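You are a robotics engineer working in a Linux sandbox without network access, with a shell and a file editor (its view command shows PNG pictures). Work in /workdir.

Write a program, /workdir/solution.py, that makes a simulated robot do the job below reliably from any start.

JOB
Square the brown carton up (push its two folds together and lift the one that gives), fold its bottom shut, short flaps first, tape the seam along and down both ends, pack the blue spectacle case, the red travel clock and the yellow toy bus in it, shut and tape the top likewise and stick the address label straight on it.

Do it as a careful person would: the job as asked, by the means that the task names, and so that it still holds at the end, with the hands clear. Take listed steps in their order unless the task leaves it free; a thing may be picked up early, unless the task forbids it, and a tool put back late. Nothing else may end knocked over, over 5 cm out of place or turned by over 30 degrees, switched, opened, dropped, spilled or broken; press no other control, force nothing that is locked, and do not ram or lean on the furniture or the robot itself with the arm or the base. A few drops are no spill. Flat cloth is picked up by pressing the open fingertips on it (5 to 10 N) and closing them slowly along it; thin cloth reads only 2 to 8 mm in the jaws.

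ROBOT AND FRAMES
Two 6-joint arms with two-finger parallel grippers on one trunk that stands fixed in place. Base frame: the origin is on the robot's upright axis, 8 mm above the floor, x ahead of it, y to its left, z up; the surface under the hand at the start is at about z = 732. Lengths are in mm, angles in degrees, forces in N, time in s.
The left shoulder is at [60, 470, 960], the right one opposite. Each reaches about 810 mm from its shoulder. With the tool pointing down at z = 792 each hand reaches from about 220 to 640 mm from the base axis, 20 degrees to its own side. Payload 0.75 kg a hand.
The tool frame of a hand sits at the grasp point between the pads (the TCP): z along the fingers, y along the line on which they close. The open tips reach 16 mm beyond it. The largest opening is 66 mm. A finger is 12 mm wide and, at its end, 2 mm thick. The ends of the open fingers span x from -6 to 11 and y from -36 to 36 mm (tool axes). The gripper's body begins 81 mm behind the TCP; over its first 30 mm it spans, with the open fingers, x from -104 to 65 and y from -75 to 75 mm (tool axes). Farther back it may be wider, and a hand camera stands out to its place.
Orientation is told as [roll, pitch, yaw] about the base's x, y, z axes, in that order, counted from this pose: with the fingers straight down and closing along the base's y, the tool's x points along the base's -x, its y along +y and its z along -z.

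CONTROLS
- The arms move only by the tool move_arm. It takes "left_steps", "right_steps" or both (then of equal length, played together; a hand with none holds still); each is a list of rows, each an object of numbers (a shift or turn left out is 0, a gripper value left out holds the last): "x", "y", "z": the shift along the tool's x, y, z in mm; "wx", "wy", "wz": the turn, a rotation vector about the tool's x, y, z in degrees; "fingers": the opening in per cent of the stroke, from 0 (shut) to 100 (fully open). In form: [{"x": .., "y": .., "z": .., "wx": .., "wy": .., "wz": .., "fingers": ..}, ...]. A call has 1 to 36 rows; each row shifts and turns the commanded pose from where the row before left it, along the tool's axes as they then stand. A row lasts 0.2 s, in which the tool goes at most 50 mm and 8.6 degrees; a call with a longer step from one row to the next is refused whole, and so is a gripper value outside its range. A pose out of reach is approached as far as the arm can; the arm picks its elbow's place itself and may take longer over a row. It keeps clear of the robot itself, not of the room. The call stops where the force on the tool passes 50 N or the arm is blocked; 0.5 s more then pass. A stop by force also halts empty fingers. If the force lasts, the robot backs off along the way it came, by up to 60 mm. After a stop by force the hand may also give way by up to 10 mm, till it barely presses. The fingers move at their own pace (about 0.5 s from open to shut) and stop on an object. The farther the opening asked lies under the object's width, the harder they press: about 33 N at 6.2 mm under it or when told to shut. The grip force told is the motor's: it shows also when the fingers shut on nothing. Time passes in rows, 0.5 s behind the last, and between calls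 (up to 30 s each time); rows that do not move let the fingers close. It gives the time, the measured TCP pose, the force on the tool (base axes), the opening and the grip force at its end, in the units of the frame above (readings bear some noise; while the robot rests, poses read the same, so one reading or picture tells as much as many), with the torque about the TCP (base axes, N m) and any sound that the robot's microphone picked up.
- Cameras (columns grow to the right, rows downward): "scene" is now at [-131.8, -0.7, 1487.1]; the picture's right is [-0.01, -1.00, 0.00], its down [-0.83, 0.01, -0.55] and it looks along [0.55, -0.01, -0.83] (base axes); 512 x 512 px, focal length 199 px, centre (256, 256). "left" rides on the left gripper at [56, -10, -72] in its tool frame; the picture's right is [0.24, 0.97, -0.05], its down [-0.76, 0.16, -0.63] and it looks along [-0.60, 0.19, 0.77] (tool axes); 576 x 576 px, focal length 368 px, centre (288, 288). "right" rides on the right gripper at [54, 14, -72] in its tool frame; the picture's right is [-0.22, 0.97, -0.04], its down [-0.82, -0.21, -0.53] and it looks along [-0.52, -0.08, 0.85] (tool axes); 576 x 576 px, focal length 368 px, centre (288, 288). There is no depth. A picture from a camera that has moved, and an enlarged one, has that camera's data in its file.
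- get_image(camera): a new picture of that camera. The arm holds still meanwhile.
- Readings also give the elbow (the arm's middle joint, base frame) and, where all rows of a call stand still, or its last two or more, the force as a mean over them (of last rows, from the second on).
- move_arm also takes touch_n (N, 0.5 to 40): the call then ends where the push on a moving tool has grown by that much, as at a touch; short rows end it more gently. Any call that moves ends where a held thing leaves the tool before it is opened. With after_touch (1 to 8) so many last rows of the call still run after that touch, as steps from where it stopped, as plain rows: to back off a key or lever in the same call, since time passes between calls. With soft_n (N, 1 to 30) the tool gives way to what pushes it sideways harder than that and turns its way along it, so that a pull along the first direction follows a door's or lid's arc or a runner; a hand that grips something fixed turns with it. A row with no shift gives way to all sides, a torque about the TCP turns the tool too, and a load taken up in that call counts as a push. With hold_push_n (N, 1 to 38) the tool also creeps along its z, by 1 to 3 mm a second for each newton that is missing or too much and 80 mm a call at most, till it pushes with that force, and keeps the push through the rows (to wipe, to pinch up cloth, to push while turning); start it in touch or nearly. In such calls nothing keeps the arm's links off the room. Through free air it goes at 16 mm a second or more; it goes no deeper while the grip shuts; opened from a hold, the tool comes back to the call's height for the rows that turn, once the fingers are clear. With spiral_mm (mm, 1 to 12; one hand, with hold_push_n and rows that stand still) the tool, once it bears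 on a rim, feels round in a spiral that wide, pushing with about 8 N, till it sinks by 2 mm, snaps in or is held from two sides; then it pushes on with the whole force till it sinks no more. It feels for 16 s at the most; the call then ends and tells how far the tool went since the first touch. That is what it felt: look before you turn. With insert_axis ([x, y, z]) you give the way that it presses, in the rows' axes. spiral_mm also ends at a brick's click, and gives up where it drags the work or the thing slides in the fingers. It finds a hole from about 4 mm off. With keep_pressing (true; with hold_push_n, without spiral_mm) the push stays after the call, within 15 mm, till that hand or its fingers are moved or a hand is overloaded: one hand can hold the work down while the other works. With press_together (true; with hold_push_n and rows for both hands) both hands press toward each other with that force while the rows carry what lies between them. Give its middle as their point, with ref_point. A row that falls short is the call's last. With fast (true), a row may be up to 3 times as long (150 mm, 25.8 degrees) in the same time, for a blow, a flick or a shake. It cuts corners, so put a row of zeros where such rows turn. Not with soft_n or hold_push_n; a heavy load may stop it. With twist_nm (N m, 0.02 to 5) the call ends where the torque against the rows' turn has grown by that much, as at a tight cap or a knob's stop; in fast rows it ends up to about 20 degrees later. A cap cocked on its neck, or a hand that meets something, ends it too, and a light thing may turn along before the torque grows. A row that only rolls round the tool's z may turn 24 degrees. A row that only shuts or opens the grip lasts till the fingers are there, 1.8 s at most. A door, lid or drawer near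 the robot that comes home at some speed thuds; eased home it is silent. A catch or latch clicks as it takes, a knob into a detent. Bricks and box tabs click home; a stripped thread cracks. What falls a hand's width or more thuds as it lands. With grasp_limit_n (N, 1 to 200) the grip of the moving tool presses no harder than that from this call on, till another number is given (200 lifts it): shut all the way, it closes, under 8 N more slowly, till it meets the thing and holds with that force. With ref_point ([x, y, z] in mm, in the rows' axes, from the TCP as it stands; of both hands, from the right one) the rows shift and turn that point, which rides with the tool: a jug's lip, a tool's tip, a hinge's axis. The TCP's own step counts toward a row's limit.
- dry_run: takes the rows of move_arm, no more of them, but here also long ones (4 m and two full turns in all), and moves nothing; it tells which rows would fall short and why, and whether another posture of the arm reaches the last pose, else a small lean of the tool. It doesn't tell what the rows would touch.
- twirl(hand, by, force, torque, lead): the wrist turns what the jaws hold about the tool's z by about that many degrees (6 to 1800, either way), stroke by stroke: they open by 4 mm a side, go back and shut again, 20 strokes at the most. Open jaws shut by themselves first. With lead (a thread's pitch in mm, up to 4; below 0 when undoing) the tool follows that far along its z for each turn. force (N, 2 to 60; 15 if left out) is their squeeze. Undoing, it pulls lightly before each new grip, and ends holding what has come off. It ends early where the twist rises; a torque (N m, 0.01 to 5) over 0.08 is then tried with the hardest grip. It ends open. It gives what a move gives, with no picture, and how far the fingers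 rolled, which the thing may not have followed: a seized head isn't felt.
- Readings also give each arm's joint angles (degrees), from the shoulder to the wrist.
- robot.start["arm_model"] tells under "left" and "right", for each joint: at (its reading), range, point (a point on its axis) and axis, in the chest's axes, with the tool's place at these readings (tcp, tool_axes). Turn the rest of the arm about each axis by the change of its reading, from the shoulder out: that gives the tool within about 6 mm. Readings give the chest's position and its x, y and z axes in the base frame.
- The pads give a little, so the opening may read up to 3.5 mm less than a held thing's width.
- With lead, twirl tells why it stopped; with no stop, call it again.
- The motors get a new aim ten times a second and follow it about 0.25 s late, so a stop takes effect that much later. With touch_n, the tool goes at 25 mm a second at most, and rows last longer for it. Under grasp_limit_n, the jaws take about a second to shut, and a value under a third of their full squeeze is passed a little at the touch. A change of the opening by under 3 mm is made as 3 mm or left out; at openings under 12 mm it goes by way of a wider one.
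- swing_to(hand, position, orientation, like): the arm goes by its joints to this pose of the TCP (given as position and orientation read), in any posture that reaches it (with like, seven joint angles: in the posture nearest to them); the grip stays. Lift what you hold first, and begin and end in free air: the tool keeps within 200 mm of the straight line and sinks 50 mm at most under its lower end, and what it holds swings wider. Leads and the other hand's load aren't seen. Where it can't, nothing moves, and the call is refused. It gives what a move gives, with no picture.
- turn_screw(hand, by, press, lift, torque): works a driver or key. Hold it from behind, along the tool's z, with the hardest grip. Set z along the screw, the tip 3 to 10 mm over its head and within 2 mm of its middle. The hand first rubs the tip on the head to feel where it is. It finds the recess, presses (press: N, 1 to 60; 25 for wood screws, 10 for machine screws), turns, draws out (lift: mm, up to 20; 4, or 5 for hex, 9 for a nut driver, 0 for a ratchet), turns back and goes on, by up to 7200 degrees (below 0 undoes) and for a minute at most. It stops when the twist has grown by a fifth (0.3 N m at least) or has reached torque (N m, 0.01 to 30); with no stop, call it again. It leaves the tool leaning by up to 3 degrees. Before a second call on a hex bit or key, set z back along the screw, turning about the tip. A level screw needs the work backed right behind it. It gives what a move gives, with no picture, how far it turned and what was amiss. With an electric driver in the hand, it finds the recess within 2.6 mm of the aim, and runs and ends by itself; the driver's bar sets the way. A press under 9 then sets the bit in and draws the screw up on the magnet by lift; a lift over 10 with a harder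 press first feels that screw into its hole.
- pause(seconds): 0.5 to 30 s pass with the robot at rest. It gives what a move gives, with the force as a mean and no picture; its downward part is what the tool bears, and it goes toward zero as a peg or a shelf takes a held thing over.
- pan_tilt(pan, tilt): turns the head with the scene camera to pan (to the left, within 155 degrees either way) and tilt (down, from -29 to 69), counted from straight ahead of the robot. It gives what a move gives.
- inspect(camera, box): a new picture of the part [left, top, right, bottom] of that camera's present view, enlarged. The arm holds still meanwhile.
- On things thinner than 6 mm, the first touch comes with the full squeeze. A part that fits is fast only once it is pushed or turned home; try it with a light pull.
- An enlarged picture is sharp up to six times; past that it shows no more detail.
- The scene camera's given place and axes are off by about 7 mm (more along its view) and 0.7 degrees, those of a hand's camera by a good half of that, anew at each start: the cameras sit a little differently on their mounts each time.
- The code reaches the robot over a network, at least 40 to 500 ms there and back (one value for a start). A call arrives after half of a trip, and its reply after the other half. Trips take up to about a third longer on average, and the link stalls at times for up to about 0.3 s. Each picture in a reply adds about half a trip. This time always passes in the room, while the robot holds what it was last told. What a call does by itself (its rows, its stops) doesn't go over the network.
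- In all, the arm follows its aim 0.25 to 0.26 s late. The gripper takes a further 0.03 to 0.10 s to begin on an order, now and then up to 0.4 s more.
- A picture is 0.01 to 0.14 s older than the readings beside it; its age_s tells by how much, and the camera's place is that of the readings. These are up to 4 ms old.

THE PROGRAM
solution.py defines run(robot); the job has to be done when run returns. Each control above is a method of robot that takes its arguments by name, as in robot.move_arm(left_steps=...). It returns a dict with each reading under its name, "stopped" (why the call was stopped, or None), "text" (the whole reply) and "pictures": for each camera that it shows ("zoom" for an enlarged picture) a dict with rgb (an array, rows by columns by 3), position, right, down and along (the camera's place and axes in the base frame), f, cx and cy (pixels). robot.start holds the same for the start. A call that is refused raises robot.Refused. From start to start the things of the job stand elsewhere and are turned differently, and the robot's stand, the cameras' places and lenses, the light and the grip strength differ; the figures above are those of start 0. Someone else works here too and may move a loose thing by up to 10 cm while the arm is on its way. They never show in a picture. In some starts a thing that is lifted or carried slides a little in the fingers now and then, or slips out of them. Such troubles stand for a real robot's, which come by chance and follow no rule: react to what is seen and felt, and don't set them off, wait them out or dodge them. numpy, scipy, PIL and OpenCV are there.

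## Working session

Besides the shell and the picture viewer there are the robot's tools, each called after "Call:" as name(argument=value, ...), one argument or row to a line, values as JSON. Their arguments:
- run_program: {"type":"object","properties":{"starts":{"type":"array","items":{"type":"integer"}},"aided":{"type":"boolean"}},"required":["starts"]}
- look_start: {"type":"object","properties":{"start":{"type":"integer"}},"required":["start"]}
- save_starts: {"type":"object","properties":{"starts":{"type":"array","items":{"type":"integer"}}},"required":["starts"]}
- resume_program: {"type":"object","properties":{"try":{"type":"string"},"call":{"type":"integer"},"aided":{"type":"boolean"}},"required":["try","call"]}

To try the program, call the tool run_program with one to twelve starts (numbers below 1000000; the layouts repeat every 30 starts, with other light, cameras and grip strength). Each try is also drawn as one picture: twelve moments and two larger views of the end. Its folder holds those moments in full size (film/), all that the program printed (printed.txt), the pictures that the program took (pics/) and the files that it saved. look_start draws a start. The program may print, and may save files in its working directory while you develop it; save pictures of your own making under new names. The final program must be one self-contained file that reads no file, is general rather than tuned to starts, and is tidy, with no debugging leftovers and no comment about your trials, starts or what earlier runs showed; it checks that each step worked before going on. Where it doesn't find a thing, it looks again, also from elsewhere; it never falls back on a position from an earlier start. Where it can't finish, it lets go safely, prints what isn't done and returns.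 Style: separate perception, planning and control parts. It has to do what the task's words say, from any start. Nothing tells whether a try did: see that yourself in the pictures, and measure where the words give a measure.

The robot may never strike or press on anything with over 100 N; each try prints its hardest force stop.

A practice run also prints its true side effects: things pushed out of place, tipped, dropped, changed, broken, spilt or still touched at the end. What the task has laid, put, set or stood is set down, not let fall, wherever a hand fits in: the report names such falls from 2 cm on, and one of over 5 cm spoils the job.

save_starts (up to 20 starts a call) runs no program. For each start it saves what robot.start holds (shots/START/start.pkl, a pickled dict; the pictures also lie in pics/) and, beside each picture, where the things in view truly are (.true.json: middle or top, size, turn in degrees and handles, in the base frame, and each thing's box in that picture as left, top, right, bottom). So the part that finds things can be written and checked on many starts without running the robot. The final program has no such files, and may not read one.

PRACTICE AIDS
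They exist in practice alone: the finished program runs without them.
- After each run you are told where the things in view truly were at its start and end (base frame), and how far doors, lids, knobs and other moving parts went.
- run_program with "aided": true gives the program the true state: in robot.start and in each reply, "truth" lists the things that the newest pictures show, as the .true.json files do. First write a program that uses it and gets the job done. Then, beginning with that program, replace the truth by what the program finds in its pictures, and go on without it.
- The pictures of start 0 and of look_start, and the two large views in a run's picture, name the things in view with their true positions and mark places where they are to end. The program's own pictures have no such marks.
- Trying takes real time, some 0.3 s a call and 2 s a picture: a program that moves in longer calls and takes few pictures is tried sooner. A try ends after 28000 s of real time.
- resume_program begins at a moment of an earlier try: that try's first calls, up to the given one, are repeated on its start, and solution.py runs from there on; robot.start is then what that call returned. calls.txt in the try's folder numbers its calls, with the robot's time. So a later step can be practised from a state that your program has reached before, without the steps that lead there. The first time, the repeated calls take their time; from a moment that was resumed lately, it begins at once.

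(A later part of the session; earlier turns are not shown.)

```bash
cd /workdir && bash dev/l.sh '055*' && python3 dev/mont.py 4 400 runs/055*/p*.png
```

```text
## 055_start29
#133 x_tape1 R [544,-202,1035] sf[1,-2,1] F[2,1,-4] w22
[108,-56,90,6] [116,0,-56] [6,2,-4] []
#135 !! move_arm  ['heard: rip']
[108,-30,90,6] [115,3,-28] [5,1,-6] ['rip']
[108,-30,90,6] [114,3,-28] [5,0,-6] []
#137 !! move_arm  ['heard: rip']
[108,-8,90,6] [114,3,-7] [5,1,-6] ['rip']
[108,6,90,6] [94,8,14] [0,1,-4] []
#139 !! move_arm  ['heard: rip']
[86,4,0,2] [88,0,13] [1,3,5] ['rip']
#140 !! move_arm  ['heard: rip']
[60,4,0,1] [68,-2,13] [1,2,6] ['rip']
[60,4,0,1] [68,-2,13] [2,1,6] []
#142 !! move_arm  ['heard: rip']
[15,4,0,0] [22,-3,13] [1,1,5] ['rip']
#143 t=341 view look_at_gun<see bbf=90 bw=92 fbf=90 lbf=90 lw=88 rbf=90 rw=88 [349,-167,869] -36 90
gun [0.2,1.2,-1,-0.3,-0.3,-1.7] 0.96 (0.4504870172618693,522.2035305184074)
  roller [17,-3,13]
== x_tape1 done #143 t=341
#144 x_tape2 L [361,-87,953] sf[0,1,-2] F[1,-1,-1] w66
#146 hold_down L [405,-59,921] sf[6,-1,0] F[0,3,18] w0
True
[15,4,0,0] [18,-3,13] [1,1,5] []
#148 !! move_arm  ['heard: rip,rip']
[-35,4,0,-12] [-32,-4,13] [1,1,3] ['rip,rip']
[-35,4,0,-12] [-32,-3,13] [1,1,4] []
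#150 !! move_arm  ['heard: rip,rip']
[-85,4,0,-26] [-82,-3,12] [2,-1,4] ['rip,rip']
#151 !! move_arm  ['heard: rip']
[-128,4,0,-38] [-136,-11,-7] [1,-2,-4] ['rip']
#152 !! move_arm  ['heard: rip']
[-108,-14,-90,-40] [-115,-2,-12] [-4,-1,-2] ['rip']
#153 !! move_arm  ['heard: rip,snap']
[-108,-54,-90,-40] [-114,-1,-49] [-3,1,-2] ['rip,snap']
#154 t=368 view look_at_gun<see bbf=90 bw=92 fbf=90 lbf=90 lw=88 rbf=90 rw=88 [348,-167,869] -36 90
gun [-1,-0.8,0,0,46,-0.5] 0.13 (-0.0252204030537706,198.44190712076974)
[-124,-54,-90,-40] [-136,2,-53] [2,-2,-4] []
[-128,15,-90,-36] [-142,2,18] [-1,-1,-6] []
[-118,70,-90,-20] [-132,2,72] [-1,0,-6] []
#158 x_tape2 L [407,-64,952] sf[3,4,-1] F[1,0,-2] w0
#161 t=390 view look_at_gun<see bbf=90 bw=92 fbf=90 lbf=90 rbf=90 rw=88 [345,-163,869] -36 90
gun [4.4,1.2,0,-0.8,2,-0.3] 1 (0.43433867319309905,692.6269212456142)
  roller [164,5,6]
#162 t=390 view bbf=90 bw=92 fbf=90 lbf=90 rbf=90 rw=88 [345,-163,869] -36 90
  carton q=0.12 len=2921 NONE
== x_tape2 done #162 t=390
```

View /workdir/tmp/m.png

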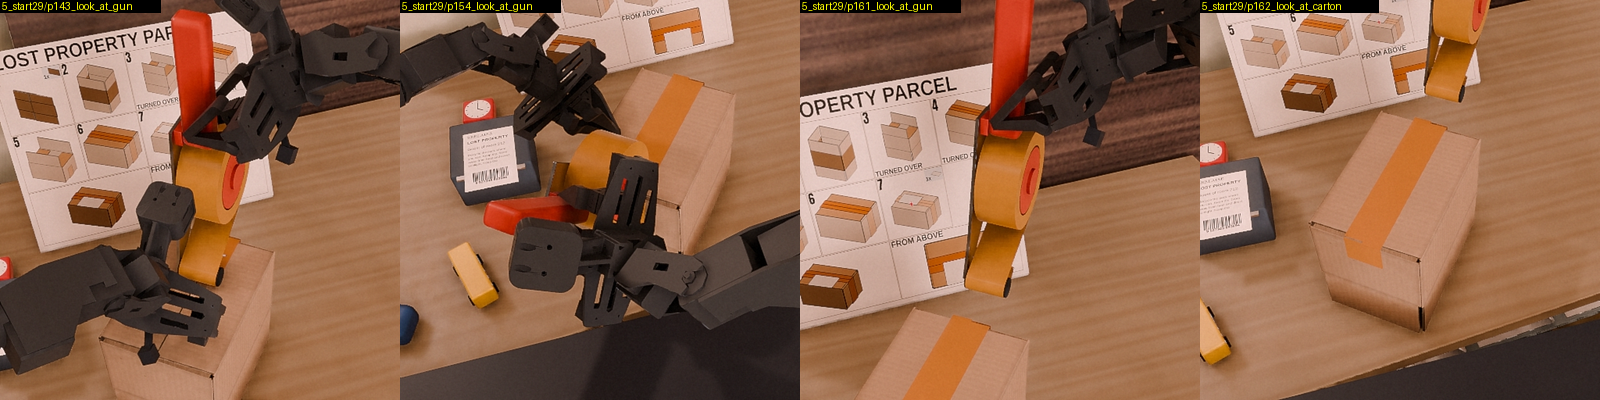

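```bash
cd /workdir
cat > dev/fitshow.py <<'E'
"""fitshow.py picture... : overlay of the carton fit, coloured by score"""
import sys; sys.path.insert(0,'/workdir/dev')
from lib import *
def load_fit(f):
    g,c,k=pickle.load(open(re.sub(r'_[a-z_]+\.png$','.fit',f),'rb')); return Carton(Pose(*g[0]),*g[1:]),Carton(Pose(*c[0]),*c[1:]),k
def overlay(p,e,c,K=1.5):
    l=c.lines(p); v,_=e.read(l,1); im=cv2.resize(p.rgb,None,fx=K,fy=K,interpolation=cv2.INTER_CUBIC)
    for m,col in ((v>.25,(0,255,0)),((v<=.25)&(v>.05),(255,255,0)),(v<=.05,(0,80,255))): draw(im,p,l.where(m),col,K)
    return im
if __name__=='__main__':
    ims=[]
    for f in sys.argv[1:]:
        p=load_pic(f); g,c,k=load_fit(f); e=Edges(p,g.middle); a=dict(reach=42,turn=16,shear=10,bend=0); a.update(k)
        c=match_carton(e,g,**a); print(f[-30:],e.quality(c.lines(p)),f0(c.base.p),f1([c.base.yaw,c.corner]),f0(c.flaps))
        ims.append(overlay(p,e,c))
    montage(ims,2)
E
python3 dev/fitshow.py runs/055*/p162_look_at_carton.png runs/054*/p132_look_at_carton.png
```

```text
tart29/p162_look_at_carton.png (0.1230417625728563, 2921.152175151618) [391, -108, 747] [-36.0, 87.8] [90, 90, 90, 90]
tart29/p132_look_at_carton.png (0.22890169390481233, 2170.1194364151893) [397, -111, 747] [-36.4, 87.0] [90, 90, 90, 90]
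```

View /workdir/tmp/m.png

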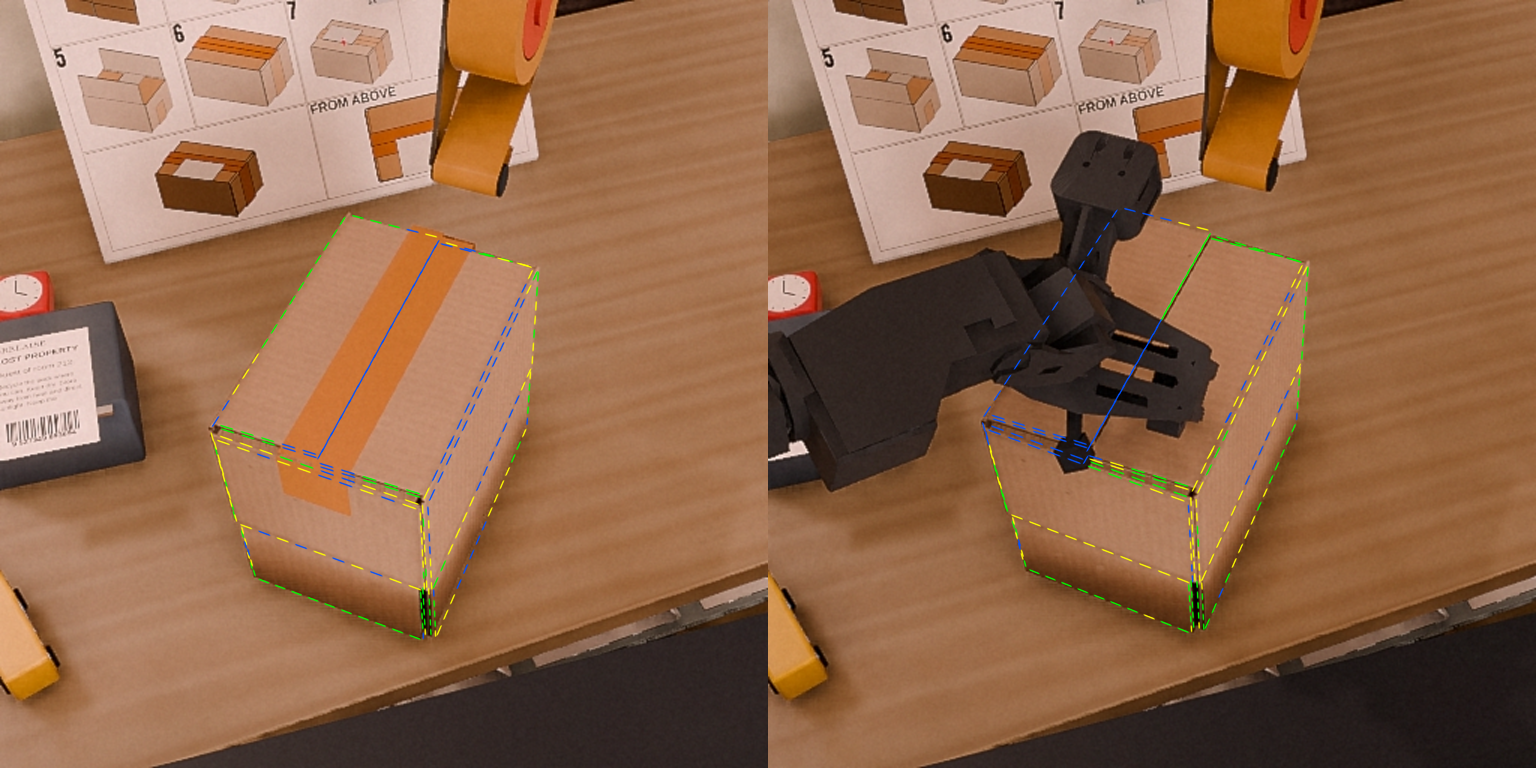

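```bash
cd /workdir && python3 - <<'E'
import sys; sys.path.insert(0,'/workdir/dev')
from sub import *
sub('f_',"FLAT = 2.0 ","END, SIDE = LENGTH / 2 + BOARD, WIDTH / 2 + BOARD\nTAPE_WIDTH = 48.0\nFLAT = 2.0 ")
sub('j_',"END = LENGTH / 2 + BOARD\n","")
between('f_',"    def lines(self, picture","    def changed",'''    @property
    def shut(self):
        return self.flaps.min() > 85

    def lines(self, picture, spacing=14):
        """The edges that the camera can see: of the board or, on a shut carton, of its outline and the tape."""
        panels = self.panels()
        if self.shut:
            tape = self.rim.at(box_corners((-END, -TAPE_WIDTH / 2, BOARD), (END, TAPE_WIDTH / 2, BOARD)))
            return Lines.joined([silhouettes(picture, [solid], spacing) for solid in (tape, np.vstack(self.solids()))])
        sides, top, bottom = [(0, 1), (2, 3), (4, 5), (6, 7)], [(1, 5), (3, 7)], [(0, 4), (2, 6)]
        pairs = itertools.cycle((sides[:3] + top + bottom, sides + top, sides + bottom))
        ends = np.vstack([panel.corners()[np.array(pair)] for panel, pair in zip(panels, pairs)])
        lines = Lines.between(ends[:, 0], ends[:, 1], spacing)
        return lines.where(~Blocks(panels).hide(picture.camera.p, lines.points))

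''')
E
cat > /workdir/tmp/t.py <<'E'
import sys,time; sys.path.insert(0,'/workdir/dev')
from fitshow import *
for f in sorted(glob.glob('/workdir/runs/05*/p*_look_at_carton.png')):
    if not os.path.exists(re.sub(r'_[a-z_]+\.png$','.fit',f)): continue
    p=load_pic(f); g,c0,k=load_fit(f); e=Edges(p,g.middle); out=[]
    for r,tu in ((42,16),(119,32)):
        a=dict(reach=r,turn=tu,shear=10,bend=0); a.update(k); t=time.time()
        c=match_carton(e,g,**a); out+=['|','%.1fs q%.2f'%(time.time()-t,e.quality(c.lines(p))[0]),f0(c.base.p[:2]),f0([c.base.yaw,c.corner]),f0(c.flaps)]
    l=c.lines(p); sh=np.array([rot_z(a)@(d,0,0) for a in range(0,360,20) for d in (25,50,80)]); m=e.mean(l,1,sh)
    print(f[14:17],f[-23:-19],*out,'off max %.2f mean %.2f'%(m.max(),m.mean()))
E
OMP_NUM_THREADS=1 python3 tmp/t.py
```

```text
050 p060 | 0.3s q0.36 [524, -6] [-108, 2] [0, 0, 0, 0] | 0.4s q0.36 [524, -6] [-108, 2] [0, 0, 0, 0] off max 0.17 mean -0.05
050 p064 | 0.4s q0.11 [397, -2] [-94, 2] [0, 0, 0, 0] | 0.4s q0.34 [502, -27] [-106, 2] [0, 0, 0, 0] off max 0.17 mean -0.04
050 p068 | 0.4s q0.11 [397, -2] [-94, 2] [0, 0, 0, 0] | 0.5s q0.36 [504, -28] [-106, 2] [0, 0, 0, 0] off max 0.16 mean -0.04
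050 p072 | 0.4s q0.11 [396, -3] [-94, 2] [0, 0, 0, 0] | 0.5s q0.35 [502, -29] [-106, 2] [0, 0, 0, 0] off max 0.16 mean -0.04
050 p076 | 0.4s q0.12 [401, -4] [-95, 2] [0, 0, 0, 0] | 0.5s q0.35 [501, -28] [-106, 2] [0, 0, 0, 0] off max 0.16 mean -0.04
050 p080 | 0.4s q0.11 [397, -1] [-94, 2] [0, 0, 0, 0] | 0.5s q0.36 [503, -26] [-105, 2] [0, 0, 0, 0] off max 0.17 mean -0.04
050 p084 | 0.4s q0.12 [397, -1] [-94, 2] [0, 0, 0, 0] | 0.4s q0.36 [501, -27] [-105, 2] [0, 0, 0, 0] off max 0.18 mean -0.04
050 p059 | 0.4s q0.32 [528, -55] [-124, 2] [0, 0, 0, 0] | 0.4s q0.32 [528, -55] [-124, 2] [0, 0, 0, 0] off max 0.11 mean -0.07
050 p071 | 0.3s q0.34 [528, -55] [-124, 2] [0, 0, 0, 0] | 0.4s q0.34 [528, -55] [-124, 2] [0, 0, 0, 0] off max 0.12 mean -0.07
050 p075 | 0.4s q0.35 [416, -40] [-106, 2] [0, 0, 0, 0] | 0.5s q0.35 [416, -40] [-106, 2] [0, 0, 0, 0] off max 0.15 mean -0.03
050 p095 | 0.5s q0.36 [387, -61] [-94, 82] [0, 0, 0, 0] | 1.7s q0.36 [387, -61] [-94, 82] [0, 0, 0, 0] off max 0.09 mean -0.05
051 p059 | 0.3s q0.31 [498, 6] [-91, 2] [0, 0, 0, 0] | 0.4s q0.31 [498, 6] [-91, 2] [0, 0, 0, 0] off max 0.10 mean -0.06
051 p064 | 0.3s q0.33 [384, 2] [-90, 2] [0, 0, 0, 0] | 0.4s q0.33 [384, 2] [-90, 2] [0, 0, 0, 0] off max 0.12 mean -0.03
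051 p067 | 0.3s q0.32 [384, 2] [-90, 2] [0, 0, 0, 0] | 0.4s q0.32 [384, 2] [-90, 2] [0, 0, 0, 0] off max 0.12 mean -0.03
051 p081 | 0.6s q0.32 [379, -26] [-88, 82] [0, 0, 0, 0] | 1.8s q0.32 [379, -26] [-88, 82] [0, 0, 0, 0] off max 0.11 mean -0.06
051 p085 | 0.4s q0.30 [379, -26] [-88, 82] [0, 0, 0, 0] | 1.1s q0.30 [379, -26] [-88, 82] [0, 0, 0, 0] off max 0.08 mean -0.05
051 p095 | 1.2s q0.29 [394, -112] [-39, 72] [0, 0, -2, 1] | 1.9s q0.29 [394, -112] [-39, 72] [0, 0, -2, 1] off max 0.07 mean -0.03
051 p098 | 0.3s q0.29 [394, -112] [-39, 72] [0, 0, -2, 1] | 0.4s q0.29 [394, -112] [-39, 72] [0, 0, -2, 1] off max 0.06 mean -0.02
052 p098 | 0.3s q0.29 [394, -112] [-39, 72] [0, 0, -2, 1] | 0.4s q0.29 [394, -112] [-39, 72] [0, 0, -2, 1] off max 0.06 mean -0.02
052 p106 | 1.3s q0.26 [393, -113] [-38, 87] [1, 86, -3, 88] | 2.0s q0.26 [393, -113] [-38, 87] [1, 86, -3, 88] off max 0.05 mean -0.05
052 p109 | 0.3s q0.27 [393, -113] [-38, 87] [1, 86, -3, 88] | 0.4s q0.27 [393, -113] [-38, 87] [1, 86, -3, 88] off max 0.05 mean -0.04
052 p114 | 1.3s q0.29 [397, -112] [-36, 87] [45, 89, 47, 91] | 1.8s q0.29 [397, -112] [-36, 87] [45, 89, 47, 91] off max 0.06 mean -0.06
054 p132 | 0.2s q0.17 [396, -111] [-36, 87] [90, 90, 90, 90] | 0.2s q0.17 [396, -111] [-36, 87] [90, 90, 90, 90] off max 0.06 mean -0.03
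054 p176 | 0.3s q-0.04 [449, -150] [-47, 100] [90, 90, 90, 90] | 0.6s q0.07 [328, 8] [-3, 93] [90, 90, 90, 90] off max 0.01 mean -0.07
055 p162 | 0.3s q0.30 [391, -107] [-36, 87] [90, 90, 90, 90] | 0.5s q0.30 [391, -107] [-36, 87] [90, 90, 90, 90] off max 0.13 mean -0.06
```

```bash
cd /workdir/dev && cat > /workdir/tmp/t.py <<'E'
import sys,time; sys.path.insert(0,'/workdir/dev')
from m1 import *
import sim
for u in (0,90):
  for lean in (22,30,38):
    show(f'tape u{u} lean{lean}',lambda *a:taping_slack(C(*a,u),B,gun_grasp(lean)),yaws=(-25,-35,-45,-55))
out=[]
for st in range(30):
    j=sim.make(st); sc=j.scene; sc.carton=Carton.standing(sites(sc.table)[0],0,(47,88,47,88)); g=sc.things[GUN]
    out.append(f'{st}:{f0([*g.pose.at(GUN_GRIP)[:2],g.pose.yaw])}'+''.join('%d'%min(9,np.ceil(9*plan_gun_grasp(sc,g,(l,)).slack)) for l in (38,34,30,22,10)))
print(' '.join(out).replace(', ',','))
E
OMP_NUM_THREADS=1 python3 /workdir/tmp/t.py
```

```text
tape u0 lean22
480 .42...... | 86422342. | .654531.. | ...321124
440 54431.... | 8632..144 | .4322431. | ...211..2
400 42223431. | 54531..14 | .221.1342 | ....1.1.1
360 32...2476 | 3223431.1 | .21...147 | ....11.21
320 5321..146 | 21..24643 | ..2..1126 | .....2224
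280 222222222 | 1....1222 | ...211222 | ......455
tape u0 lean30
480 ..3976555 | 999999998 | ..9999999 | ....99999
440 999998766 | 999999999 | ..9999999 | ...269999
400 999999999 | 999999999 | .29999999 | ...247999
360 999999999 | 999999999 | .26899999 | ....25999
320 666666666 | 999999999 | ..3699999 | .....3799
280 222222222 | 222222222 | ...222222 | .....1555
tape u0 lean38
480 ....29999 | .89999999 | ...999999 | .....9999
440 .39999999 | .99999999 | ..1999999 | ....49999
400 999999999 | 199999999 | ..4999999 | ....79999
360 999999999 | .99999999 | ..4999999 | ....89999
320 666666666 | .99999999 | ...999999 | ....79999
280 222222222 | .22222222 | ...222222 | ....45555
tape u90 lean22
480 1........ | 1........ | ......... | .........
440 ......... | 1........ | ......... | .........
400 ......... | ......... | ......... | .........
360 ......... | ......... | ......... | .........
320 ......... | ......... | ......... | .........
280 ......... | ......... | ......... | .........
tape u90 lean30
480 .7531.... | 985322243 | .865542.. | ...432124
440 6544431.. | 97531..14 | .6433442. | ...211..2
400 532113542 | 655431..1 | .33111353 | ....1....
360 531...146 | 4323442.. | .211...36 | ....1..1.
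320 ......... | ......... | ......... | .....21.3
280 ......... | ......... | ......... | .........
tape u90 lean38
480 ..2998643 | 999999999 | ..9999999 | ....99999
440 999999976 | 999999999 | ..9999999 | ....79999
400 999999999 | 999999988 | ..9999999 | ...247999
360 666666666 | 888888888 | ..6899999 | ....25899
320 ......... | ......... | ......... | .....3699
280 ......... | ......... | ......... | .........
0:[368,-536,9]65879 1:[361,-652,19]99999 2:[596,-538,-41]99999 3:[395,-742,90]99999 4:[397,-457,54]99999 5:[373,-554,-20]99789 6:[482,-459,-30]99999 7:[560,-448,6]69689 8:[433,-625,-49]99999 9:[345,-750,78]99999 10:[417,-569,-4]99759 11:[329,-778,0]99999 12:[435,-496,9]99769 13:[418,-642,21]99999 14:[560,-541,84]99999 15:[329,-850,66]99999 16:[431,-540,-1]79698 17:[412,-538,44]99999 18:[315,-592,-31]00399 19:[463,-515,33]99999 20:[581,-501,-57]99999 21:[233,-608,-6]00008 22:[425,-484,56]99999 23:[340,-570,-34]79999 24:[403,-551,14]99989 25:[323,-574,-43]89899 26:[405,-512,49]99999 27:[308,-604,48]99999 28:[555,-547,18]99999 29:[500,-497,30]99999
```

```bash
cd /workdir && python3 - <<'E'
import sys; sys.path.insert(0,'/workdir/dev')
from sub import *
between('g_',"    def look_at_carton",None,'''    def look_at_carton(self, guess, shear=10, bend=0):
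        """Find the carton near a guess, else farther from it."""
        for reach, turn, enough in ((119, 32, 0.2), (252, 64, 0.16)):
            picture = self.view(guess.middle, 160 + reach)
            edges = Edges(picture, guess.middle)
            carton = match_carton(edges, guess, reach, turn, shear, bend)
            quality, length = edges.quality(carton.lines(picture))
            if quality > enough and length > 450:
                self.carton = carton
                return carton
        return None


''')
sub('g_',"if score > 0.5 else None","if score > 0.7 else None")
sub('e_',"np.arange(-90, 91, 6), 0.75)","np.arange(-180, 180, 6), 0.75)")
between('j_',"def gun_grasp(lean):","def gun_load",'''def gun_grasp(lean=GUN_LEANS[0]):
    """The tool in the gun's frame."""
    return Pose(GUN_GRIP, tool_axes(0, lean, 180))


''')
sub('j_',"GUN_WEIGHT, CARTON_WEIGHT, ITEM_WEIGHT = 4.7, 1.0, 0.8\n","GUN_WEIGHT, CARTON_WEIGHT, ITEM_WEIGHT = 4.7, 1.0, 0.8\nGUN_LEANS = (38, 35)     # of the fingers on the handle, for the wrist to follow the whole seam\n")
between('j_',"def plan_gun_grasp",None,'''def gun_slack(scene, place, grasp):
    """How well the right hand can pick the gun up from a place, or put it down there."""
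    room = Room('right', scene.boxes(but=[GUN]) + [scene.carton.box, scene.top()], 54)
    return 1.5 * room.slack([(place @ grasp).shifted(up * UP) for up in (0, 100)])


def plan_gun_grasp(scene, places, leans):
    """A grasp on the handle that suits some places of the gun. Where the wrist needs it, it is a little askew."""
    options = (Pose(GUN_GRIP, rot_z(turn) @ rot_x(cant) @ gun_grasp(lean).R)
               for lean, turn, cant in around(leans, either_way(12, 4), either_way(8, 8)))
    return best_of(options, least(lambda grasp: (gun_slack(scene, place, grasp) for place in places)))


def plan_gun_rest(scene):
    """A free place from which the gun can be picked up for taping."""
    blocks = Blocks(scene.boxes(but=[GUN]) + [scene.carton.box])

    def slacks(place):
        points = np.vstack([edge_points(box.corners()) for box in scene.things[GUN]._replace(pose=place).boxes()])
        yield scene.edge_distance(points).min() / 30
        yield blocks.gaps(points).min() / 25 - 0.6
        yield gun_slack(scene, place, gun_grasp())

    return best_of((upright(400 + x, y - 560, scene.table, 40 + yaw) @ upright(-GUN_GRIP[0], 0, 0, 0) for x, y, yaw in
                    around(either_way(120, 30), either_way(150, 30), either_way(120, 20))), least(slacks))


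def closing_slacks(scene, carton, boxes):
    """What has to hold for the carton to be shut and taped where it stands."""
    yield scene.edge_distance(carton._replace(flaps=np.zeros(4)).box.corners()).min() / 20 - 0.2
    yield Blocks(boxes).gaps(carton.outline()).min() / 25
    yield taping_slack(carton, boxes, gun_grasp())
    for plan in (plan_seam_hold, plan_side_hold, plan_short_flaps, plan_long_flaps):
        yield plan(carton, boxes).slack


class Squeeze(namedtuple('Squeeze', 'frame roll lean')):
    """The carton held by its end walls between the open fingertips of both hands.

    The frame is level and midway between the hands. They are rolled about the carton's long axis from where
    their brackets are on top: half way round they lie level, and upside down they lean from above again."""

    def goal(self, side, force=0.0, off=0.0):
        sign, lean = SIDES[side], 90 - (90 - self.lean) * cos(self.roll)
        axes = self.frame.R @ rot_x(self.roll) @ tool_axes(90 - 90 * sign, lean)
        spot = self.frame.at((-sign * (END + 5 * abs(cos(lean)) + off), 0, 0))
        return Goal(tip_pose(spot, axes), WIDEST, force * (sign * self.frame.R[:, 0] + 0.07 * UP))

    def raised(self, height):
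        return self._replace(frame=self.frame.shifted(height * UP))

    def toward(self, other):
        """Holds in between, up to another one."""
        distance, angle = self.frame.gap(other.frame)
        shares = np.linspace(0, 1, int(max(distance / 60, angle / 12, abs(other.roll - self.roll) / 12)) + 2)[1:]
        return [Squeeze(self.frame.toward(other.frame, share), *((1 - share) * vec(*self[1:]) + share * vec(*other[1:])))
                for share in shares]


def plan_squeeze(carton, boxes, rolls=(0, 180)):
    """How the hands take hold of the standing carton, or let go of it."""
    def slacks(hold):
        for side in SIDES:
            yield Room(side, boxes).slack([hold.goal(side), hold.goal(side, off=18)])

    low = DEPTH / 2 + BOARD if carton.under else DEPTH / 2 + FLAP
    return best_of((Squeeze(carton.tube, roll, lean) for roll, lean in itertools.product(rolls, (55, 62, 50))
                    if roll == 0 or low > 80), least(slacks))


def plan_carrying(carton, site, boxes):
    """The holds through which both hands take the carton to a site, and turn it over if it is to stand on its other end."""
    over = carton.under != site.under
    first = plan_squeeze(carton, boxes, (180,) if over else (0,))
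    last = plan_squeeze(site, boxes, (0,))
    if not (first and last):
        return Choice(None, 0.0)
    first, last, rooms = first.option, last.option, {side: Room(side, boxes) for side in SIDES}
    points = site.tube.local(site.outline())

    def way(x, y, yaw, height, sense):
        start, level = first._replace(roll=sense * first.roll), site.base.p[2] + height
        middle = [Squeeze(upright(x, y, level, yaw), sense * roll, 55) for roll in (130, 50) if over]
        keys = [start, start.raised(level - start.frame.p[2]), *middle, last.raised(level - last.frame.p[2]), last.raised(30)]
        return [start] + [hold for a, b in zip(keys, keys[1:]) for hold in a.toward(b)] + [last]

    def slacks(holds):
        for side, room in rooms.items():
            yield room.slack([hold.goal(side) for hold in holds])
        for hold in holds[1:-1]:
            yield rooms['left'].blocks.gaps(hold.frame.at(points @ rot_x(hold.roll).T)).min() / 20

    return best_of((way(*values) for values in
                    around((370, 330, 410), (-60, 0, -120), (-75, -90, -60), (240, 200, 290), (1, -1))), least(slacks))


''')
E
cd dev; cat > /workdir/tmp/t.py <<'E'
import sys,time; sys.path.insert(0,'/workdir/dev')
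from m1 import *
show('sq180',lambda *a:plan_squeeze(C(*a,0),B,(180,)).slack,yaws=(-25,-35,-45,-55))
show('sq0',lambda *a:plan_squeeze(C(*a,90),B,(0,)).slack,yaws=(-25,-35,-45,-55))
for roll in (180,135,90,45,0,-45,-90,-135):
    print(roll,*[[f0(Kinematics(s).inverse(Squeeze(upright(380,-90,950,yaw),roll,55).goal(s).pose)[2:]) for s in SIDES] for yaw in (-38,-60,-90)])
t=time.time(); p=plan_carrying(C(400,-120,-38,0,90.),C(400,-100,-38,90),B); print(p.slack,time.time()-t)
E
OMP_NUM_THREADS=1 python3 /workdir/tmp/t.py
```

```text
sq180
480 ......... | ......... | ......... | ........1
440 ......... | ......... | .......35 | .251.3775
400 ......... | ......... | ..2222222 | 83.377777
360 ......... | ......... | ......... | .........
320 ......... | ......... | ......... | .........
280 ......... | ......... | ......... | .........
sq0
480 ......... | ......... | ......... | .........
440 ......... | ......... | ........1 | ..1..2545
400 ......... | ........2 | ...257899 | ....45979
360 ......... | ......... | ......... | ..1488654
320 ......... | ......... | ......... | .........
280 ......... | ......... | ......... | .........
180 [[107, -75, 32, -83], [33, 50, 115, 70]] [[116, -141, 1, -39], [82, 53, 88, 63]] [[100, 70, 42, 82], [121, 68, 59, 64]]
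135 [[122, -154, 32, 30], [12, 69, 137, 125]] [[122, 133, 38, 79], [61, 61, 113, 107]] [[92, 84, 68, 107], [111, 72, 84, 95]]
90 [[116, -132, 65, 65], [27, 84, 124, 170]] [[127, -179, 61, 89], [84, 78, 105, 141]] [[110, 120, 68, 123], [127, 99, 85, 119]]
45 [[101, -91, 60, 77], [65, 67, 100, -164]] [[120, -130, 38, 99], [102, 76, 80, -175]] [[117, 132, 36, 165], [138, 108, 56, 169]]
0 [[106, -73, 32, 94], [34, 51, 115, -110]] [[114, -26, 1, 27], [82, 53, 88, -116]] [[99, 69, 42, -96], [120, 67, 58, -114]]
-45 [[122, -155, 31, -150], [12, 70, 137, -54]] [[121, 131, 37, -99], [60, 61, 113, -72]] [[91, 83, 68, -72], [109, 72, 84, -84]]
-90 [[117, -133, 65, -115], [13, 89, 124, -2]] [[127, 180, 61, -90], [82, 79, 105, -38]] [[109, 119, 68, -57], [126, 98, 85, -60]]
-135 [[102, -92, 60, -102], [63, 67, 101, 17]] [[121, -132, 38, -80], [100, 76, 80, 5]] [[117, 132, 37, -15], [138, 107, 56, -11]]
0.0 0.0028839111328125
```

```bash
cd /workdir && python3 - <<'E'
import sys; sys.path.insert(0,'/workdir/dev')
from sub import *
between('j_',"class Squeeze(",None,'''class Squeeze(namedtuple('Squeeze', 'frame roll lean')):
    """The carton held by its end walls: the open left fingers roll it, the shut right ones are its pivot.

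    The frame is level and midway between the hands. The roll counts from where the left hand's bracket is on top.
    Half way round that hand lies level, and upside down it leans from above again."""

    def goal(self, side, force=0.0, off=0.0):
        sign, lean = SIDES[side], 90 - (90 - self.lean) * cos(self.roll)
        axes = rot_x(self.roll) @ tool_axes(0, lean) if side == 'left' else tool_axes(152, 74, -20)
        spot = self.frame.at((-sign * (END + 5 * norm(axes[1:, 2]) + off), 0, 0))
        push = force * (sign * self.frame.R[:, 0] + 0.07 * UP)
        return Goal(tip_pose(spot, self.frame.R @ axes), WIDEST if side == 'left' else 0.0, push)

    def raised(self, height):
        return self._replace(frame=self.frame.shifted(height * UP))

    def toward(self, other):
        """Holds in between, up to another one."""
        distance, angle = self.frame.gap(other.frame)
        shares = np.linspace(0, 1, int(max(distance / 60, angle / 12, abs(other.roll - self.roll) / 12)) + 2)[1:]
        return [Squeeze(self.frame.toward(other.frame, share), *((1 - share) * vec(*self[1:]) + share * vec(*other[1:])))
                for share in shares]


def plan_squeeze(carton, boxes, roll):
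    """How the hands take hold of the standing carton, or let go of it."""
    def slacks(hold):
        for side in SIDES:
            yield Room(side, boxes).slack([hold.goal(side), hold.goal(side, off=18)])

    return best_of((Squeeze(carton.tube, roll, lean) for lean in (46, 42, 55, 70)), least(slacks))


def plan_carrying(carton, site, boxes):
    """The holds through which the hands take the carton to a site, and turn it over if it is to stand on its other end."""
    over = carton.under != site.under
    first, last = plan_squeeze(carton, boxes, 180 * over).option, plan_squeeze(site, boxes, 0).option
    if not (first and last):
        return Choice(None, 0.0)
    rooms, points = {side: Room(side, boxes) for side in SIDES}, site.tube.local(site.outline())

    def way(height, sense):
        start, level = first._replace(roll=sense * first.roll), site.base.p[2] + height
        keys = [start, start.raised(level - start.frame.p[2]), last.raised(level - last.frame.p[2]), last.raised(30)]
        return [start] + [hold for a, b in zip(keys, keys[1:]) for hold in a.toward(b)] + [last]

    def slacks(holds):
        for side, room in rooms.items():
            yield room.slack([hold.goal(side) for hold in holds])
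        for hold in holds[1:-1]:
            yield rooms['left'].blocks.gaps(hold.frame.at(points @ rot_x(hold.roll).T)).min() / 20

    return best_of((way(*values) for values in around((175, 210, 250), (1, -1))), least(slacks))


''')
E
cd dev; cat > /workdir/tmp/t.py <<'E'
import sys,time; sys.path.insert(0,'/workdir/dev')
from m1 import *
P=np.vstack([box_corners(*b) for b in HAND_BLOCKS])
for f,l,r in ((152,74,0),(152,74,-20),(152,74,20),(152,74,40),(150,70,30),(150,70,-30),(150,65,-60),(150,65,60),(145,62,-90),(145,62,90),(155,75,0),(155,75,20)):
    q=tip_pose((0,0,0),tool_axes(f,l,r)).at(P); print(f,l,r,f0([q[:,0].min(),q[:,2].min()]))
show('sq180',lambda *a:plan_squeeze(C(*a,0),B,180).slack,yaws=(-15,-25,-35,-45,-60))
show('sq0',lambda *a:plan_squeeze(C(*a,90),B,0).slack,yaws=(-15,-25,-35,-45,-60))
t=time.time(); p=plan_carrying(C(400,-120,-38,0,90.),C(400,-100,-38,90),B); print(p.slack,time.time()-t)
E
OMP_NUM_THREADS=1 python3 /workdir/tmp/t.py
```

```text
152 74 0 [41, -37]
152 74 -20 [32, -39]
152 74 20 [41, -39]
152 74 40 [42, -34]
150 70 30 [35, -31]
150 70 -30 [15, -31]
150 65 -60 [3, -23]
150 65 60 [31, -23]
145 62 -90 [-6, -21]
145 62 90 [17, -21]
155 75 0 [47, -38]
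155 75 20 [47, -41]
sq180
480 ......... | ......... | ......... | ...234555 | 899899763
440 ......... | ......... | .....1334 | 478998999 | 9998644..
400 ......... | .......23 | .35789999 | 445579999 | 99973.146
360 .......1. | ..1468999 | 899999999 | 557899999 | 551.25545
320 ...146891 | 479999999 | 999999999 | 899999877 | 3.21..111
280 .3699999. | 999999999 | 999999876 | 999865433 | 21.......
sq0
480 ......... | ......... | ......... | ......... | 678997447
440 ......... | ......... | ......... | ..2345555 | 986543214
400 ......... | ......... | ....23444 | 467899899 | 87652..23
360 ......... | ......... | ......... | ......... | 531......
320 ......... | ......... | ......... | ......... | .........
280 ......... | ......... | ......... | ......... | .........
0.0 0.023101329803466797
```

```bash
cd /workdir && python3 - <<'E'
import sys; sys.path.insert(0,'/workdir/dev')
from sub import *
sub('j_',"tool_axes(152, 74, -20)","tool_axes(138, 74, 15)")
E
cd dev; cat > /workdir/tmp/t.py <<'E'
import sys,time; sys.path.insert(0,'/workdir/dev')
from m1 import *
P=np.vstack([box_corners(*b) for b in HAND_BLOCKS])
for f,l,r in ((138,74,0),(138,74,15),(138,74,30),(134,76,15),(140,68,30),(140,68,20)):
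    q=tip_pose((0,0,0),tool_axes(f,l,r)).at(P); print(f,l,r,f0([q[:,0].min(),q[:,2].min()]))
show('sq180',lambda *a:plan_squeeze(C(*a,0),B,180).slack,yaws=(-15,-25,-35,-45,-60))
show('sq0',lambda *a:plan_squeeze(C(*a,90),B,0).slack,yaws=(-15,-25,-35,-45,-60))
t=time.time(); p=plan_carrying(C(400,-120,-38,0,90.),C(400,-100,-38,90),B); print(p.slack,time.time()-t)
show('flip',lambda *a:plan_carrying(C(*a,0,90.),C(410,-100,-38,90),B).slack,yaws=(-25,-35,-45))
E
OMP_NUM_THREADS=1 python3 /workdir/tmp/t.py
```

```text
138 74 0 [14, -37]
138 74 15 [16, -39]
138 74 30 [16, -37]
134 76 15 [10, -43]
140 68 30 [16, -27]
140 68 20 [15, -29]
sq180
480 ......... | ......... | ....23455 | .68997999 | 899899763
440 ......... | ......233 | 357999999 | 799998999 | 9998644..
400 .......2. | .14689999 | 999999999 | 445579999 | 99973.146
360 ...36799. | 699999999 | 999999999 | 557899999 | 551.25547
320 268999991 | 999999999 | 999999999 | 899999999 | 3.21..247
280 99999999. | 999999999 | 999999999 | 999999999 | 554433468
sq0
480 ......... | ......... | ......... | .23456666 | 989997447
440 ......... | ......... | ...234555 | 476899999 | 986543214
400 ......... | ......... | 356789999 | 799899899 | 87652..23
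360 ......... | ......... | ......... | ......... | 531.12485
320 ......... | ......... | ......... | ......... | ..131..13
280 ......... | ......... | ......... | ......... | .........
0.0 0.021381139755249023
flip
480 ......... | .......1. | .........
440 ......566 | .....1212 | .........
400 .45888889 | ....12122 | .........
360 889999999 | .12344444 | .........
320 999999999 | 455555677 | .......1.
280 ......... | ......... | .........
```

```bash
cd /workdir/dev; cat > /workdir/tmp/t.py <<'E'
import sys,time; sys.path.insert(0,'/workdir/dev')
from m1 import *
for roll in (180,160,135,112,90,45,0):
    print(roll,*[f0(Kinematics('left').inverse(Squeeze(upright(x,y,915,yaw),roll,46).goal('left').pose)[2:]) for x,y,yaw in ((400,-120,-38),(370,-120,-25),(400,-120,-45))])
for x,y,z,yaw in ((400,-120,915,-38),(370,-120,915,-25),(400,-120,792,-25),(440,-120,792,-35),(440,-40,792,-35)):
    print(f0(Kinematics('right').inverse(Squeeze(upright(x,y,z,yaw),0,46).goal('right').pose)))
E
OMP_NUM_THREADS=1 python3 /workdir/tmp/t.py
```

```text
180 [94, -52, 32, -107] [83, -52, 50, -94] [99, -48, 23, -116]
160 [103, -68, 11, -78] [97, -67, 31, -64] [106, -28, 3, -125]
135 [114, -169, 26, 42] [108, -121, 35, 9] [115, 164, 27, 61]
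112 [115, -158, 52, 57] [106, -126, 58, 38] [118, -174, 52, 66]
90 [108, -134, 64, 66] [93, -110, 72, 50] [113, -148, 63, 74]
45 [87, -83, 60, 69] [65, -71, 79, 62] [96, -91, 52, 73]
0 [93, -50, 32, 71] [82, -51, 50, 85] [97, -46, 24, 61]
[10, 38, 89, 77, 81, -111]
[13, 44, 78, 71, 90, -108]
[12, 64, 63, 71, 89, -114]
[9, 63, 67, 75, 83, -114]
[18, 66, 59, 79, 77, -108]
```

```bash
cd /workdir/dev; cat > /workdir/tmp/t.py <<'E'
import sys,time; sys.path.insert(0,'/workdir/dev')
from m1 import *
P=np.vstack([box_corners(*b) for b in HAND_BLOCKS]); K=Kinematics('right'); R=[]
for f,l,r in grid(range(130,185,5),range(45,80,5),range(-30,91,15)):
    q=tip_pose((0,0,0),tool_axes(f,l,r)).at(P)
    if q[:,0].min()<13: continue
    m=[K.margin(K.inverse(upright(x,y,z,yaw)@tip_pose((125,0,0),tool_axes(f,l,r)))) for x,y,z,yaw in ((400,-120,950,-22),(400,-120,792,-25),(440,-120,792,-35),(440,-40,792,-35),(440,-40,860,-35))]
    R.append((min(m),f,l,r,f0(q[:,0].min()),f0(m)))
for r in sorted(R)[::-1][:12]: print(r)
E
OMP_NUM_THREADS=1 python3 /workdir/tmp/t.py
```

```text
(5.732206355833625, np.int64(135), np.int64(70), np.int64(60), 14, [22, 7, 9, 6, 14])
(4.276920928379326, np.int64(140), np.int64(65), np.int64(45), 13, [19, 7, 9, 4, 12])
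(4.072492282040827, np.int64(140), np.int64(65), np.int64(60), 18, [19, 6, 8, 4, 12])
(3.9014501687661323, np.int64(140), np.int64(65), np.int64(75), 15, [19, 6, 8, 4, 12])
(3.4903961973093516, np.int64(135), np.int64(75), np.int64(45), 15, [20, 5, 7, 3, 13])
(3.4542863291923425, np.int64(145), np.int64(55), np.int64(75), 15, [16, 8, 9, 3, 11])
(3.2957695982467072, np.int64(135), np.int64(75), np.int64(60), 15, [20, 5, 7, 3, 12])
(2.6263936896901896, np.int64(140), np.int64(70), np.int64(0), 15, [18, 5, 7, 3, 11])
(2.409304280933185, np.int64(140), np.int64(70), np.int64(15), 16, [18, 4, 6, 2, 11])
(2.36458861977826, np.int64(145), np.int64(60), np.int64(15), 13, [16, 6, 8, 2, 10])
(2.176289995578756, np.int64(140), np.int64(70), np.int64(30), 17, [18, 4, 6, 2, 11])
(2.086075234140978, np.int64(145), np.int64(60), np.int64(30), 14, [16, 6, 8, 2, 10])
```

```bash
cd /workdir && python3 - <<'E'
import sys; sys.path.insert(0,'/workdir/dev')
from sub import *
sub('j_',"tool_axes(138, 74, 15)","tool_axes(138, 67, 55)")
sub('b_',"to_ends = np.minimum(q - JOINT_RANGE[:, 0], JOINT_RANGE[:, 1] - q).min()","to_ends = (np.minimum(q - JOINT_RANGE[:, 0], JOINT_RANGE[:, 1] - q) * (1, 2, 1, 1, 1, 1)).min()")
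sub('b_','''a straight elbow or a straight wrist."""''','''a straight elbow or a straight wrist; the shoulder's count twice."""''')
sub('j_',"    return best_of((Squeeze(carton.tube, roll, lean)","    frame = carton.tube.shifted((12 if carton.under else -12) * UP)\n    return best_of((Squeeze(frame, roll, lean)")
between('j_',"    rooms, points = {side: Room","    def slacks(holds)",'''    rooms, points = {side: Room(side, boxes) for side in SIDES}, last.frame.local(site.outline())

    def way(x, y, height, yaw):
        level = site.base.p[2] + height
        middle = [Squeeze(upright(x, y, level, yaw), roll, 46) for roll in (180, 20) if over]
        keys = [first, first.raised(level - first.frame.p[2]), *middle, last.raised(level - last.frame.p[2]), last.raised(30)]
        return [first] + [hold for a, b in zip(keys, keys[1:]) for hold in a.toward(b)] + [last]

''')
sub('j_',"    return best_of((way(*values) for values in around((175, 210, 250), (1, -1))), least(slacks))",
'''    options = around((370, 330), (-110, -60, -160), (175, 240), (-24, -15)) if over else [(0, 0, h, 0) for h in (110, 170)]
    return best_of((way(*values) for values in options), least(slacks))''')
E
cd dev; cat > /workdir/tmp/t.py <<'E'
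import sys,time; sys.path.insert(0,'/workdir/dev')
from m1 import *
show('sq180',lambda *a:plan_squeeze(C(*a,0),B,180).slack,yaws=(-15,-25,-35,-45,-60))
show('sq0',lambda *a:plan_squeeze(C(*a,90),B,0).slack,yaws=(-15,-25,-35,-45,-60))
t=time.time(); p=plan_carrying(C(400,-120,-38,0,90.),C(400,-100,-38,90),B); print(p.slack,time.time()-t)
show('flip',lambda *a:plan_carrying(C(*a,0,90.),C(410,-100,-38,90),B).slack,yaws=(-25,-35,-45))
u=90; Y=(-25,-35,-45)
show('short',lambda *a:plan_short_flaps(C(*a,u),B).slack,Y)
show('long',lambda *a:plan_long_flaps(C(*a,u,(-30,90,-30,90)),B).slack,Y)
show('spread',lambda *a:plan_spreading(C(*a,u),B,LONG_FLAPS).slack,Y)
show('holds',lambda *a:min(plan_seam_hold(C(*a,u),B).slack,plan_side_hold(C(*a,u),B).slack),Y)
E
OMP_NUM_THREADS=1 python3 /workdir/tmp/t.py
```

```text
sq180
480 ......... | ......... | ....57999 | .59999999 | 899999764
440 ......... | .....2444 | 589999999 | 777777999 | 9999752..
400 ......24. | .24444444 | 444444444 | 223444444 | 99962.136
360 ..144444. | 444444444 | 444444444 | 444444444 | 642..1135
320 44444444. | 444444444 | 444444444 | 444444444 | 1.....134
280 44444444. | 444444444 | 444444444 | 444444444 | 221123444
sq0
480 ......... | ......... | ......133 | .33898999 | 999996358
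440 ......... | ........1 | .37999999 | 466999999 | 977654225
400 ......... | ..1222222 | 999999999 | 898999899 | 98631..33
360 ......... | ......... | ......... | 444444444 | 642.11474
320 ......... | ......... | ......... | ......... | ..3222213
280 ......... | ......... | ......... | ......... | .........
0.43616271590628725 0.08294963836669922
flip
480 ......... | ....99999 | .22999999
440 .....5552 | 889999999 | 273467999
400 .44444444 | 444444444 | 223579999
360 444444444 | 444444444 | 444444444
320 444444444 | 444444444 | 444444444
280 ......... | ......... | .........
short
480 ......... | ......... | .....275.
440 ......1.. | .....999. | ...59999.
400 ....6997. | ...89999. | .27999999
360 ..399999. | .57999999 | .99999999
320 .777777.. | 577777772 | 999999999
280 ......... | ......... | .........
long
480 .999999.. | 9999999.. | 999999...
440 89999999. | 99999999. | 99999992.
400 799999999 | 989999999 | 999999981
360 979999999 | 968999999 | 999999999
320 998999999 | 997999999 | 799999999
280 978999999 | 997899999 | 999799999
spread
480 ...998... | ..9999... | .99999...
440 .799999.. | 8999998.. | 9999999..
400 99999999. | 99999999. | 99999999.
360 999999991 | 899999996 | 999999994
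320 999999999 | 799999999 | 889999999
280 999999999 | 899999999 | 979999999
holds
480 999999... | 9999993.. | 99996....
440 9999999.. | 99999993. | 899999...
400 9999999.. | 99999999. | 99999997.
360 99999997. | 999999991 | 999999999
320 99999999. | 999999999 | 999999999
280 99999999. | 999999999 | 999999999
```

```bash
cd /workdir; cat dev/e22.py dev/e23.py dev/e24.py | cut -c1-220; cat runs/044*/printed.txt | cut -c1-200 | tail -30; ls runs/042* runs/044*; python3 - <<'E'
import pickle
DB=pickle.load(open('/workdir/dev/db.pkl','rb'))
print(' '.join(f"{s}:{[round(v) for v in d['LABEL'][:3]]}" for s,d in sorted(DB.items())).replace(', ',','))
E
```

```text
def run(robot):
    b=Bot(robot); b.snap('scene','s0')
    L=b.T['address label']; c=np.array(L['centre']); d=Rz(L['yaw'])[:,1]; z0=b.T['label feeder']['foot_top_z'][0]
    def state(tag,z=True):
        b.snap('left',tag+'l'); b.snap('right',tag+'r'); mp,mR=b.meas('left'); t=b.T['address label']
        if z: b.zoom(mp+40*mR[:,2],110,tag)
        print(tag,t['centre'],t['size'],t['yaw'],t['tilt'],t['foot_top_z'],np.round((t['centre']-mp)@mR),np.round(b.force('left')),b.r['left_gripper_width'],b.r['left_gripper_force'])
    R=frame(d*cs(25)-up*sn(25),y=up)
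    if R[1,0]>0: R=R@Rz(180)
    tip=c-d*(57-17)
    RR=frame(c+[0,0,30]-np.array([430,-200,930]),x=-up); b.swing('right',[450,-60,900],RR)
    P=tcp(tip-45*d,R)
    b.swing('left',P+60*up,R); b.go('left',P,R,30); b.settle('left',P,R); state('a0',0)
    b.by('left',45*d,step=10); b.settle('left',tcp(tip,R),R,1); state('a1')
    b.grip('left',0); state('a2')
    b.by('left',-25*d+10*up,step=5); state('a3',0)
    b.by('left',-40*d+20*up,step=8); state('a4')
    b.by('left',-50*d+60*up,step=10); state('a5')
    K=b.T['brown carton']; E=Rz(K['yaw']); ex=E[:,0]; Q=np.array(K['centre'])-40*ex; Q[2]=z0+12
    R2=Rz(K['yaw']-L['yaw']-90)@R
    b.swing('right',[430,-330,860],frame([0,1,-0.3],x=-up))
    b.swing('left',tcp(Q+90*up,R2),R2); b.settle('left',tcp(Q+90*up,R2),R2); state('b0')
    b.by('left',-55*up,step=8); state('b1')
    b.by('left',-45*up,step=8); state('b2')
    b.grip('left',12); state('b3',0)
    b.by('left',-40*ex+5*up,step=5); state('b4')
    b.by('left',-40*ex+60*up,step=10); state('b5')
def run(robot):
    b=Bot(robot); b.snap('scene','s0'); z0=739
    def state(tag,z=True):
        b.snap('left',tag+'l'); b.snap('right',tag+'r'); mp,mR=b.meas('left'); t=b.T['address label']
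        if z: b.zoom(mp+40*mR[:,2],110,tag)
        print(tag,t['centre'],t['size'],t['yaw'],t['tilt'],t['foot_top_z'],np.round((t['centre']-mp)@mR),np.round(b.force('left')),b.r['left_gripper_width'],b.r['left_gripper_force'])
    R2=Rz(-40)@b.cmd['left'][1]; Q=np.array([370,-60,z0+12.]); ex=unit(R2[:,2]*[1,1,0]); R2=rot(np.cross(up,ex),17)@R2
    b.go('left',tcp(Q+110*up,R2),R2); b.settle('left',tcp(Q+110*up,R2),R2); state('b0')
    b.by('left',-55*up-20*ex,step=8); state('b1')
    b.by('left',-35*up-10*ex,step=8); state('b2',0)
    b.by('left',-40*up,step=8); state('b3')
    b.grip('left',12); state('b4',0)
    b.by('left',-40*ex+15*up,step=5); state('b5')
    b.by('left',-40*ex+60*up,step=10); state('b6')
def run(robot):
    b=Bot(robot); b.snap('scene','s0'); z0=739
    def state(tag,z=True):
        b.snap('left',tag+'l'); b.snap('right',tag+'r'); mp,mR=b.meas('left'); t=b.T['address label']
        if z: b.zoom(mp+40*mR[:,2],110,tag)
        print(tag,t['centre'],t['size'],t['yaw'],t['tilt'],t['foot_top_z'],np.round((t['centre']-mp)@mR),np.round(b.force('left')),b.r['left_gripper_width'],b.r['left_gripper_force'])
    p,R=b.cmd['left']; ex=unit(R[:,2]*[1,1,0]); ey=np.cross(up,ex)
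    b.by('left',30*up+10*ex,step=5); state('c0',0)
    b.by('left',50*up+10*ex,step=5); state('c1')
    b.by('left',-40*ex+40*up,step=5); state('c2',0)
    b.by('left',80*up,step=15); state('c3')
    c=np.array(b.T['address label']['centre']); d=Rz(b.T['address label']['yaw'])[:,1]
    if c[2]<770:
        b.by('left',[0,200,0])
        RR=frame(-up,y=d); RR=RR if RR[1,0]<0 else RR@Rz(180)
        b.swing('right',c+90*up,RR); b.go('right',c+40*up,RR,0); b.press('right',8); state('d0',0)
        b.by('right',40*d,step=5); state('d1',0); b.by('right',100*up); state('d2')
c0 [403.0, -62.0, 759.0] [76.0, 114.0, 0.0] -105.0 7 [752.0, 767.0] [-13. -36.  50.] [ 0. -2.  1.] 12.2 0.1
c1 [408.0, -57.0, 781.0] [76.0, 114.0, 0.0] -105.0 30 [752.0, 809.0] [-14. -16.  58.] [ 0.  0. -2.] 12.2 0.1
c2 [373.0, -48.0, 819.0] [76.0, 114.0, 0.0] -105.0 40 [782.0, 855.0] [-15.  -6.  60.] [ 2. -2. -2.] 12.2 0.0
   >>  ['left hand out of reach, approached as far as the arm can: row 5 (row 5: joint 6 at its end (1 is at the shoulder); short by 15.0 mm and 1.0 degrees)']
c3 [372.0, -47.0, 868.0] [76.0, 114.0, 0.0] -105.0 40 [831.0, 904.0] [-15.  -5.  60.] [ 0. -1. -1.] 12.2 0.0
runs/042_start22:
a0l.pkl
a0l.png
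a0r.pkl
a0r.png
a1.pkl
a1.png
a1l.pkl
a1l.png
a1r.pkl
a1r.png
a2.pkl
a2.png
a2l.pkl
a2l.png
a2r.pkl
a2r.png
a3l.pkl
a3l.png
a3r.pkl
a3r.png
a4.pkl
a4.png
a4l.pkl
a4l.png
a4r.pkl
a4r.png
a5.pkl
a5.png
a5l.pkl
a5l.png
a5r.pkl
a5r.png
calls.txt
film
film.png
log.jsonl
pics
printed.txt
s0.pkl
s0.png
solution.py

runs/044_start22:
c0l.pkl
c0l.png
c0r.pkl
c0r.png
c1.pkl
c1.png
c1l.pkl
c1l.png
c1r.pkl
c1r.png
c2l.pkl
c2l.png
c2r.pkl
c2r.png
c3.pkl
c3.png
c3l.pkl
c3l.png
c3r.pkl
c3r.png
calls.txt
film
film.png
log.jsonl
pics
printed.txt
s0.pkl
s0.png
solution.py
0:[507,48,-30] 1:[475,-39,2] 2:[584,51,33] 3:[586,-107,11] 4:[456,172,15] 5:[515,-9,21] 6:[596,51,3] 7:[573,134,-1] 8:[580,30,-7] 9:[549,-136,16] 10:[551,71,-5] 11:[559,-119,-38] 12:[594,112,-40] 13:[488,54,2] 14:[542,90,7] 15:[534,-173,-20] 16:[538,85,-4] 17:[551,56,32] 18:[501,-50,30] 19:[536,114,5] 20:[596,77,7] 21:[508,-74,-18] 22:[486,161,25] 23:[554,64,11] 24:[610,69,-39] 25:[516,12,-7] 26:[414,60,-8] 27:[557,-7,-2] 28:[561,87,12] 29:[498,134,0]
```

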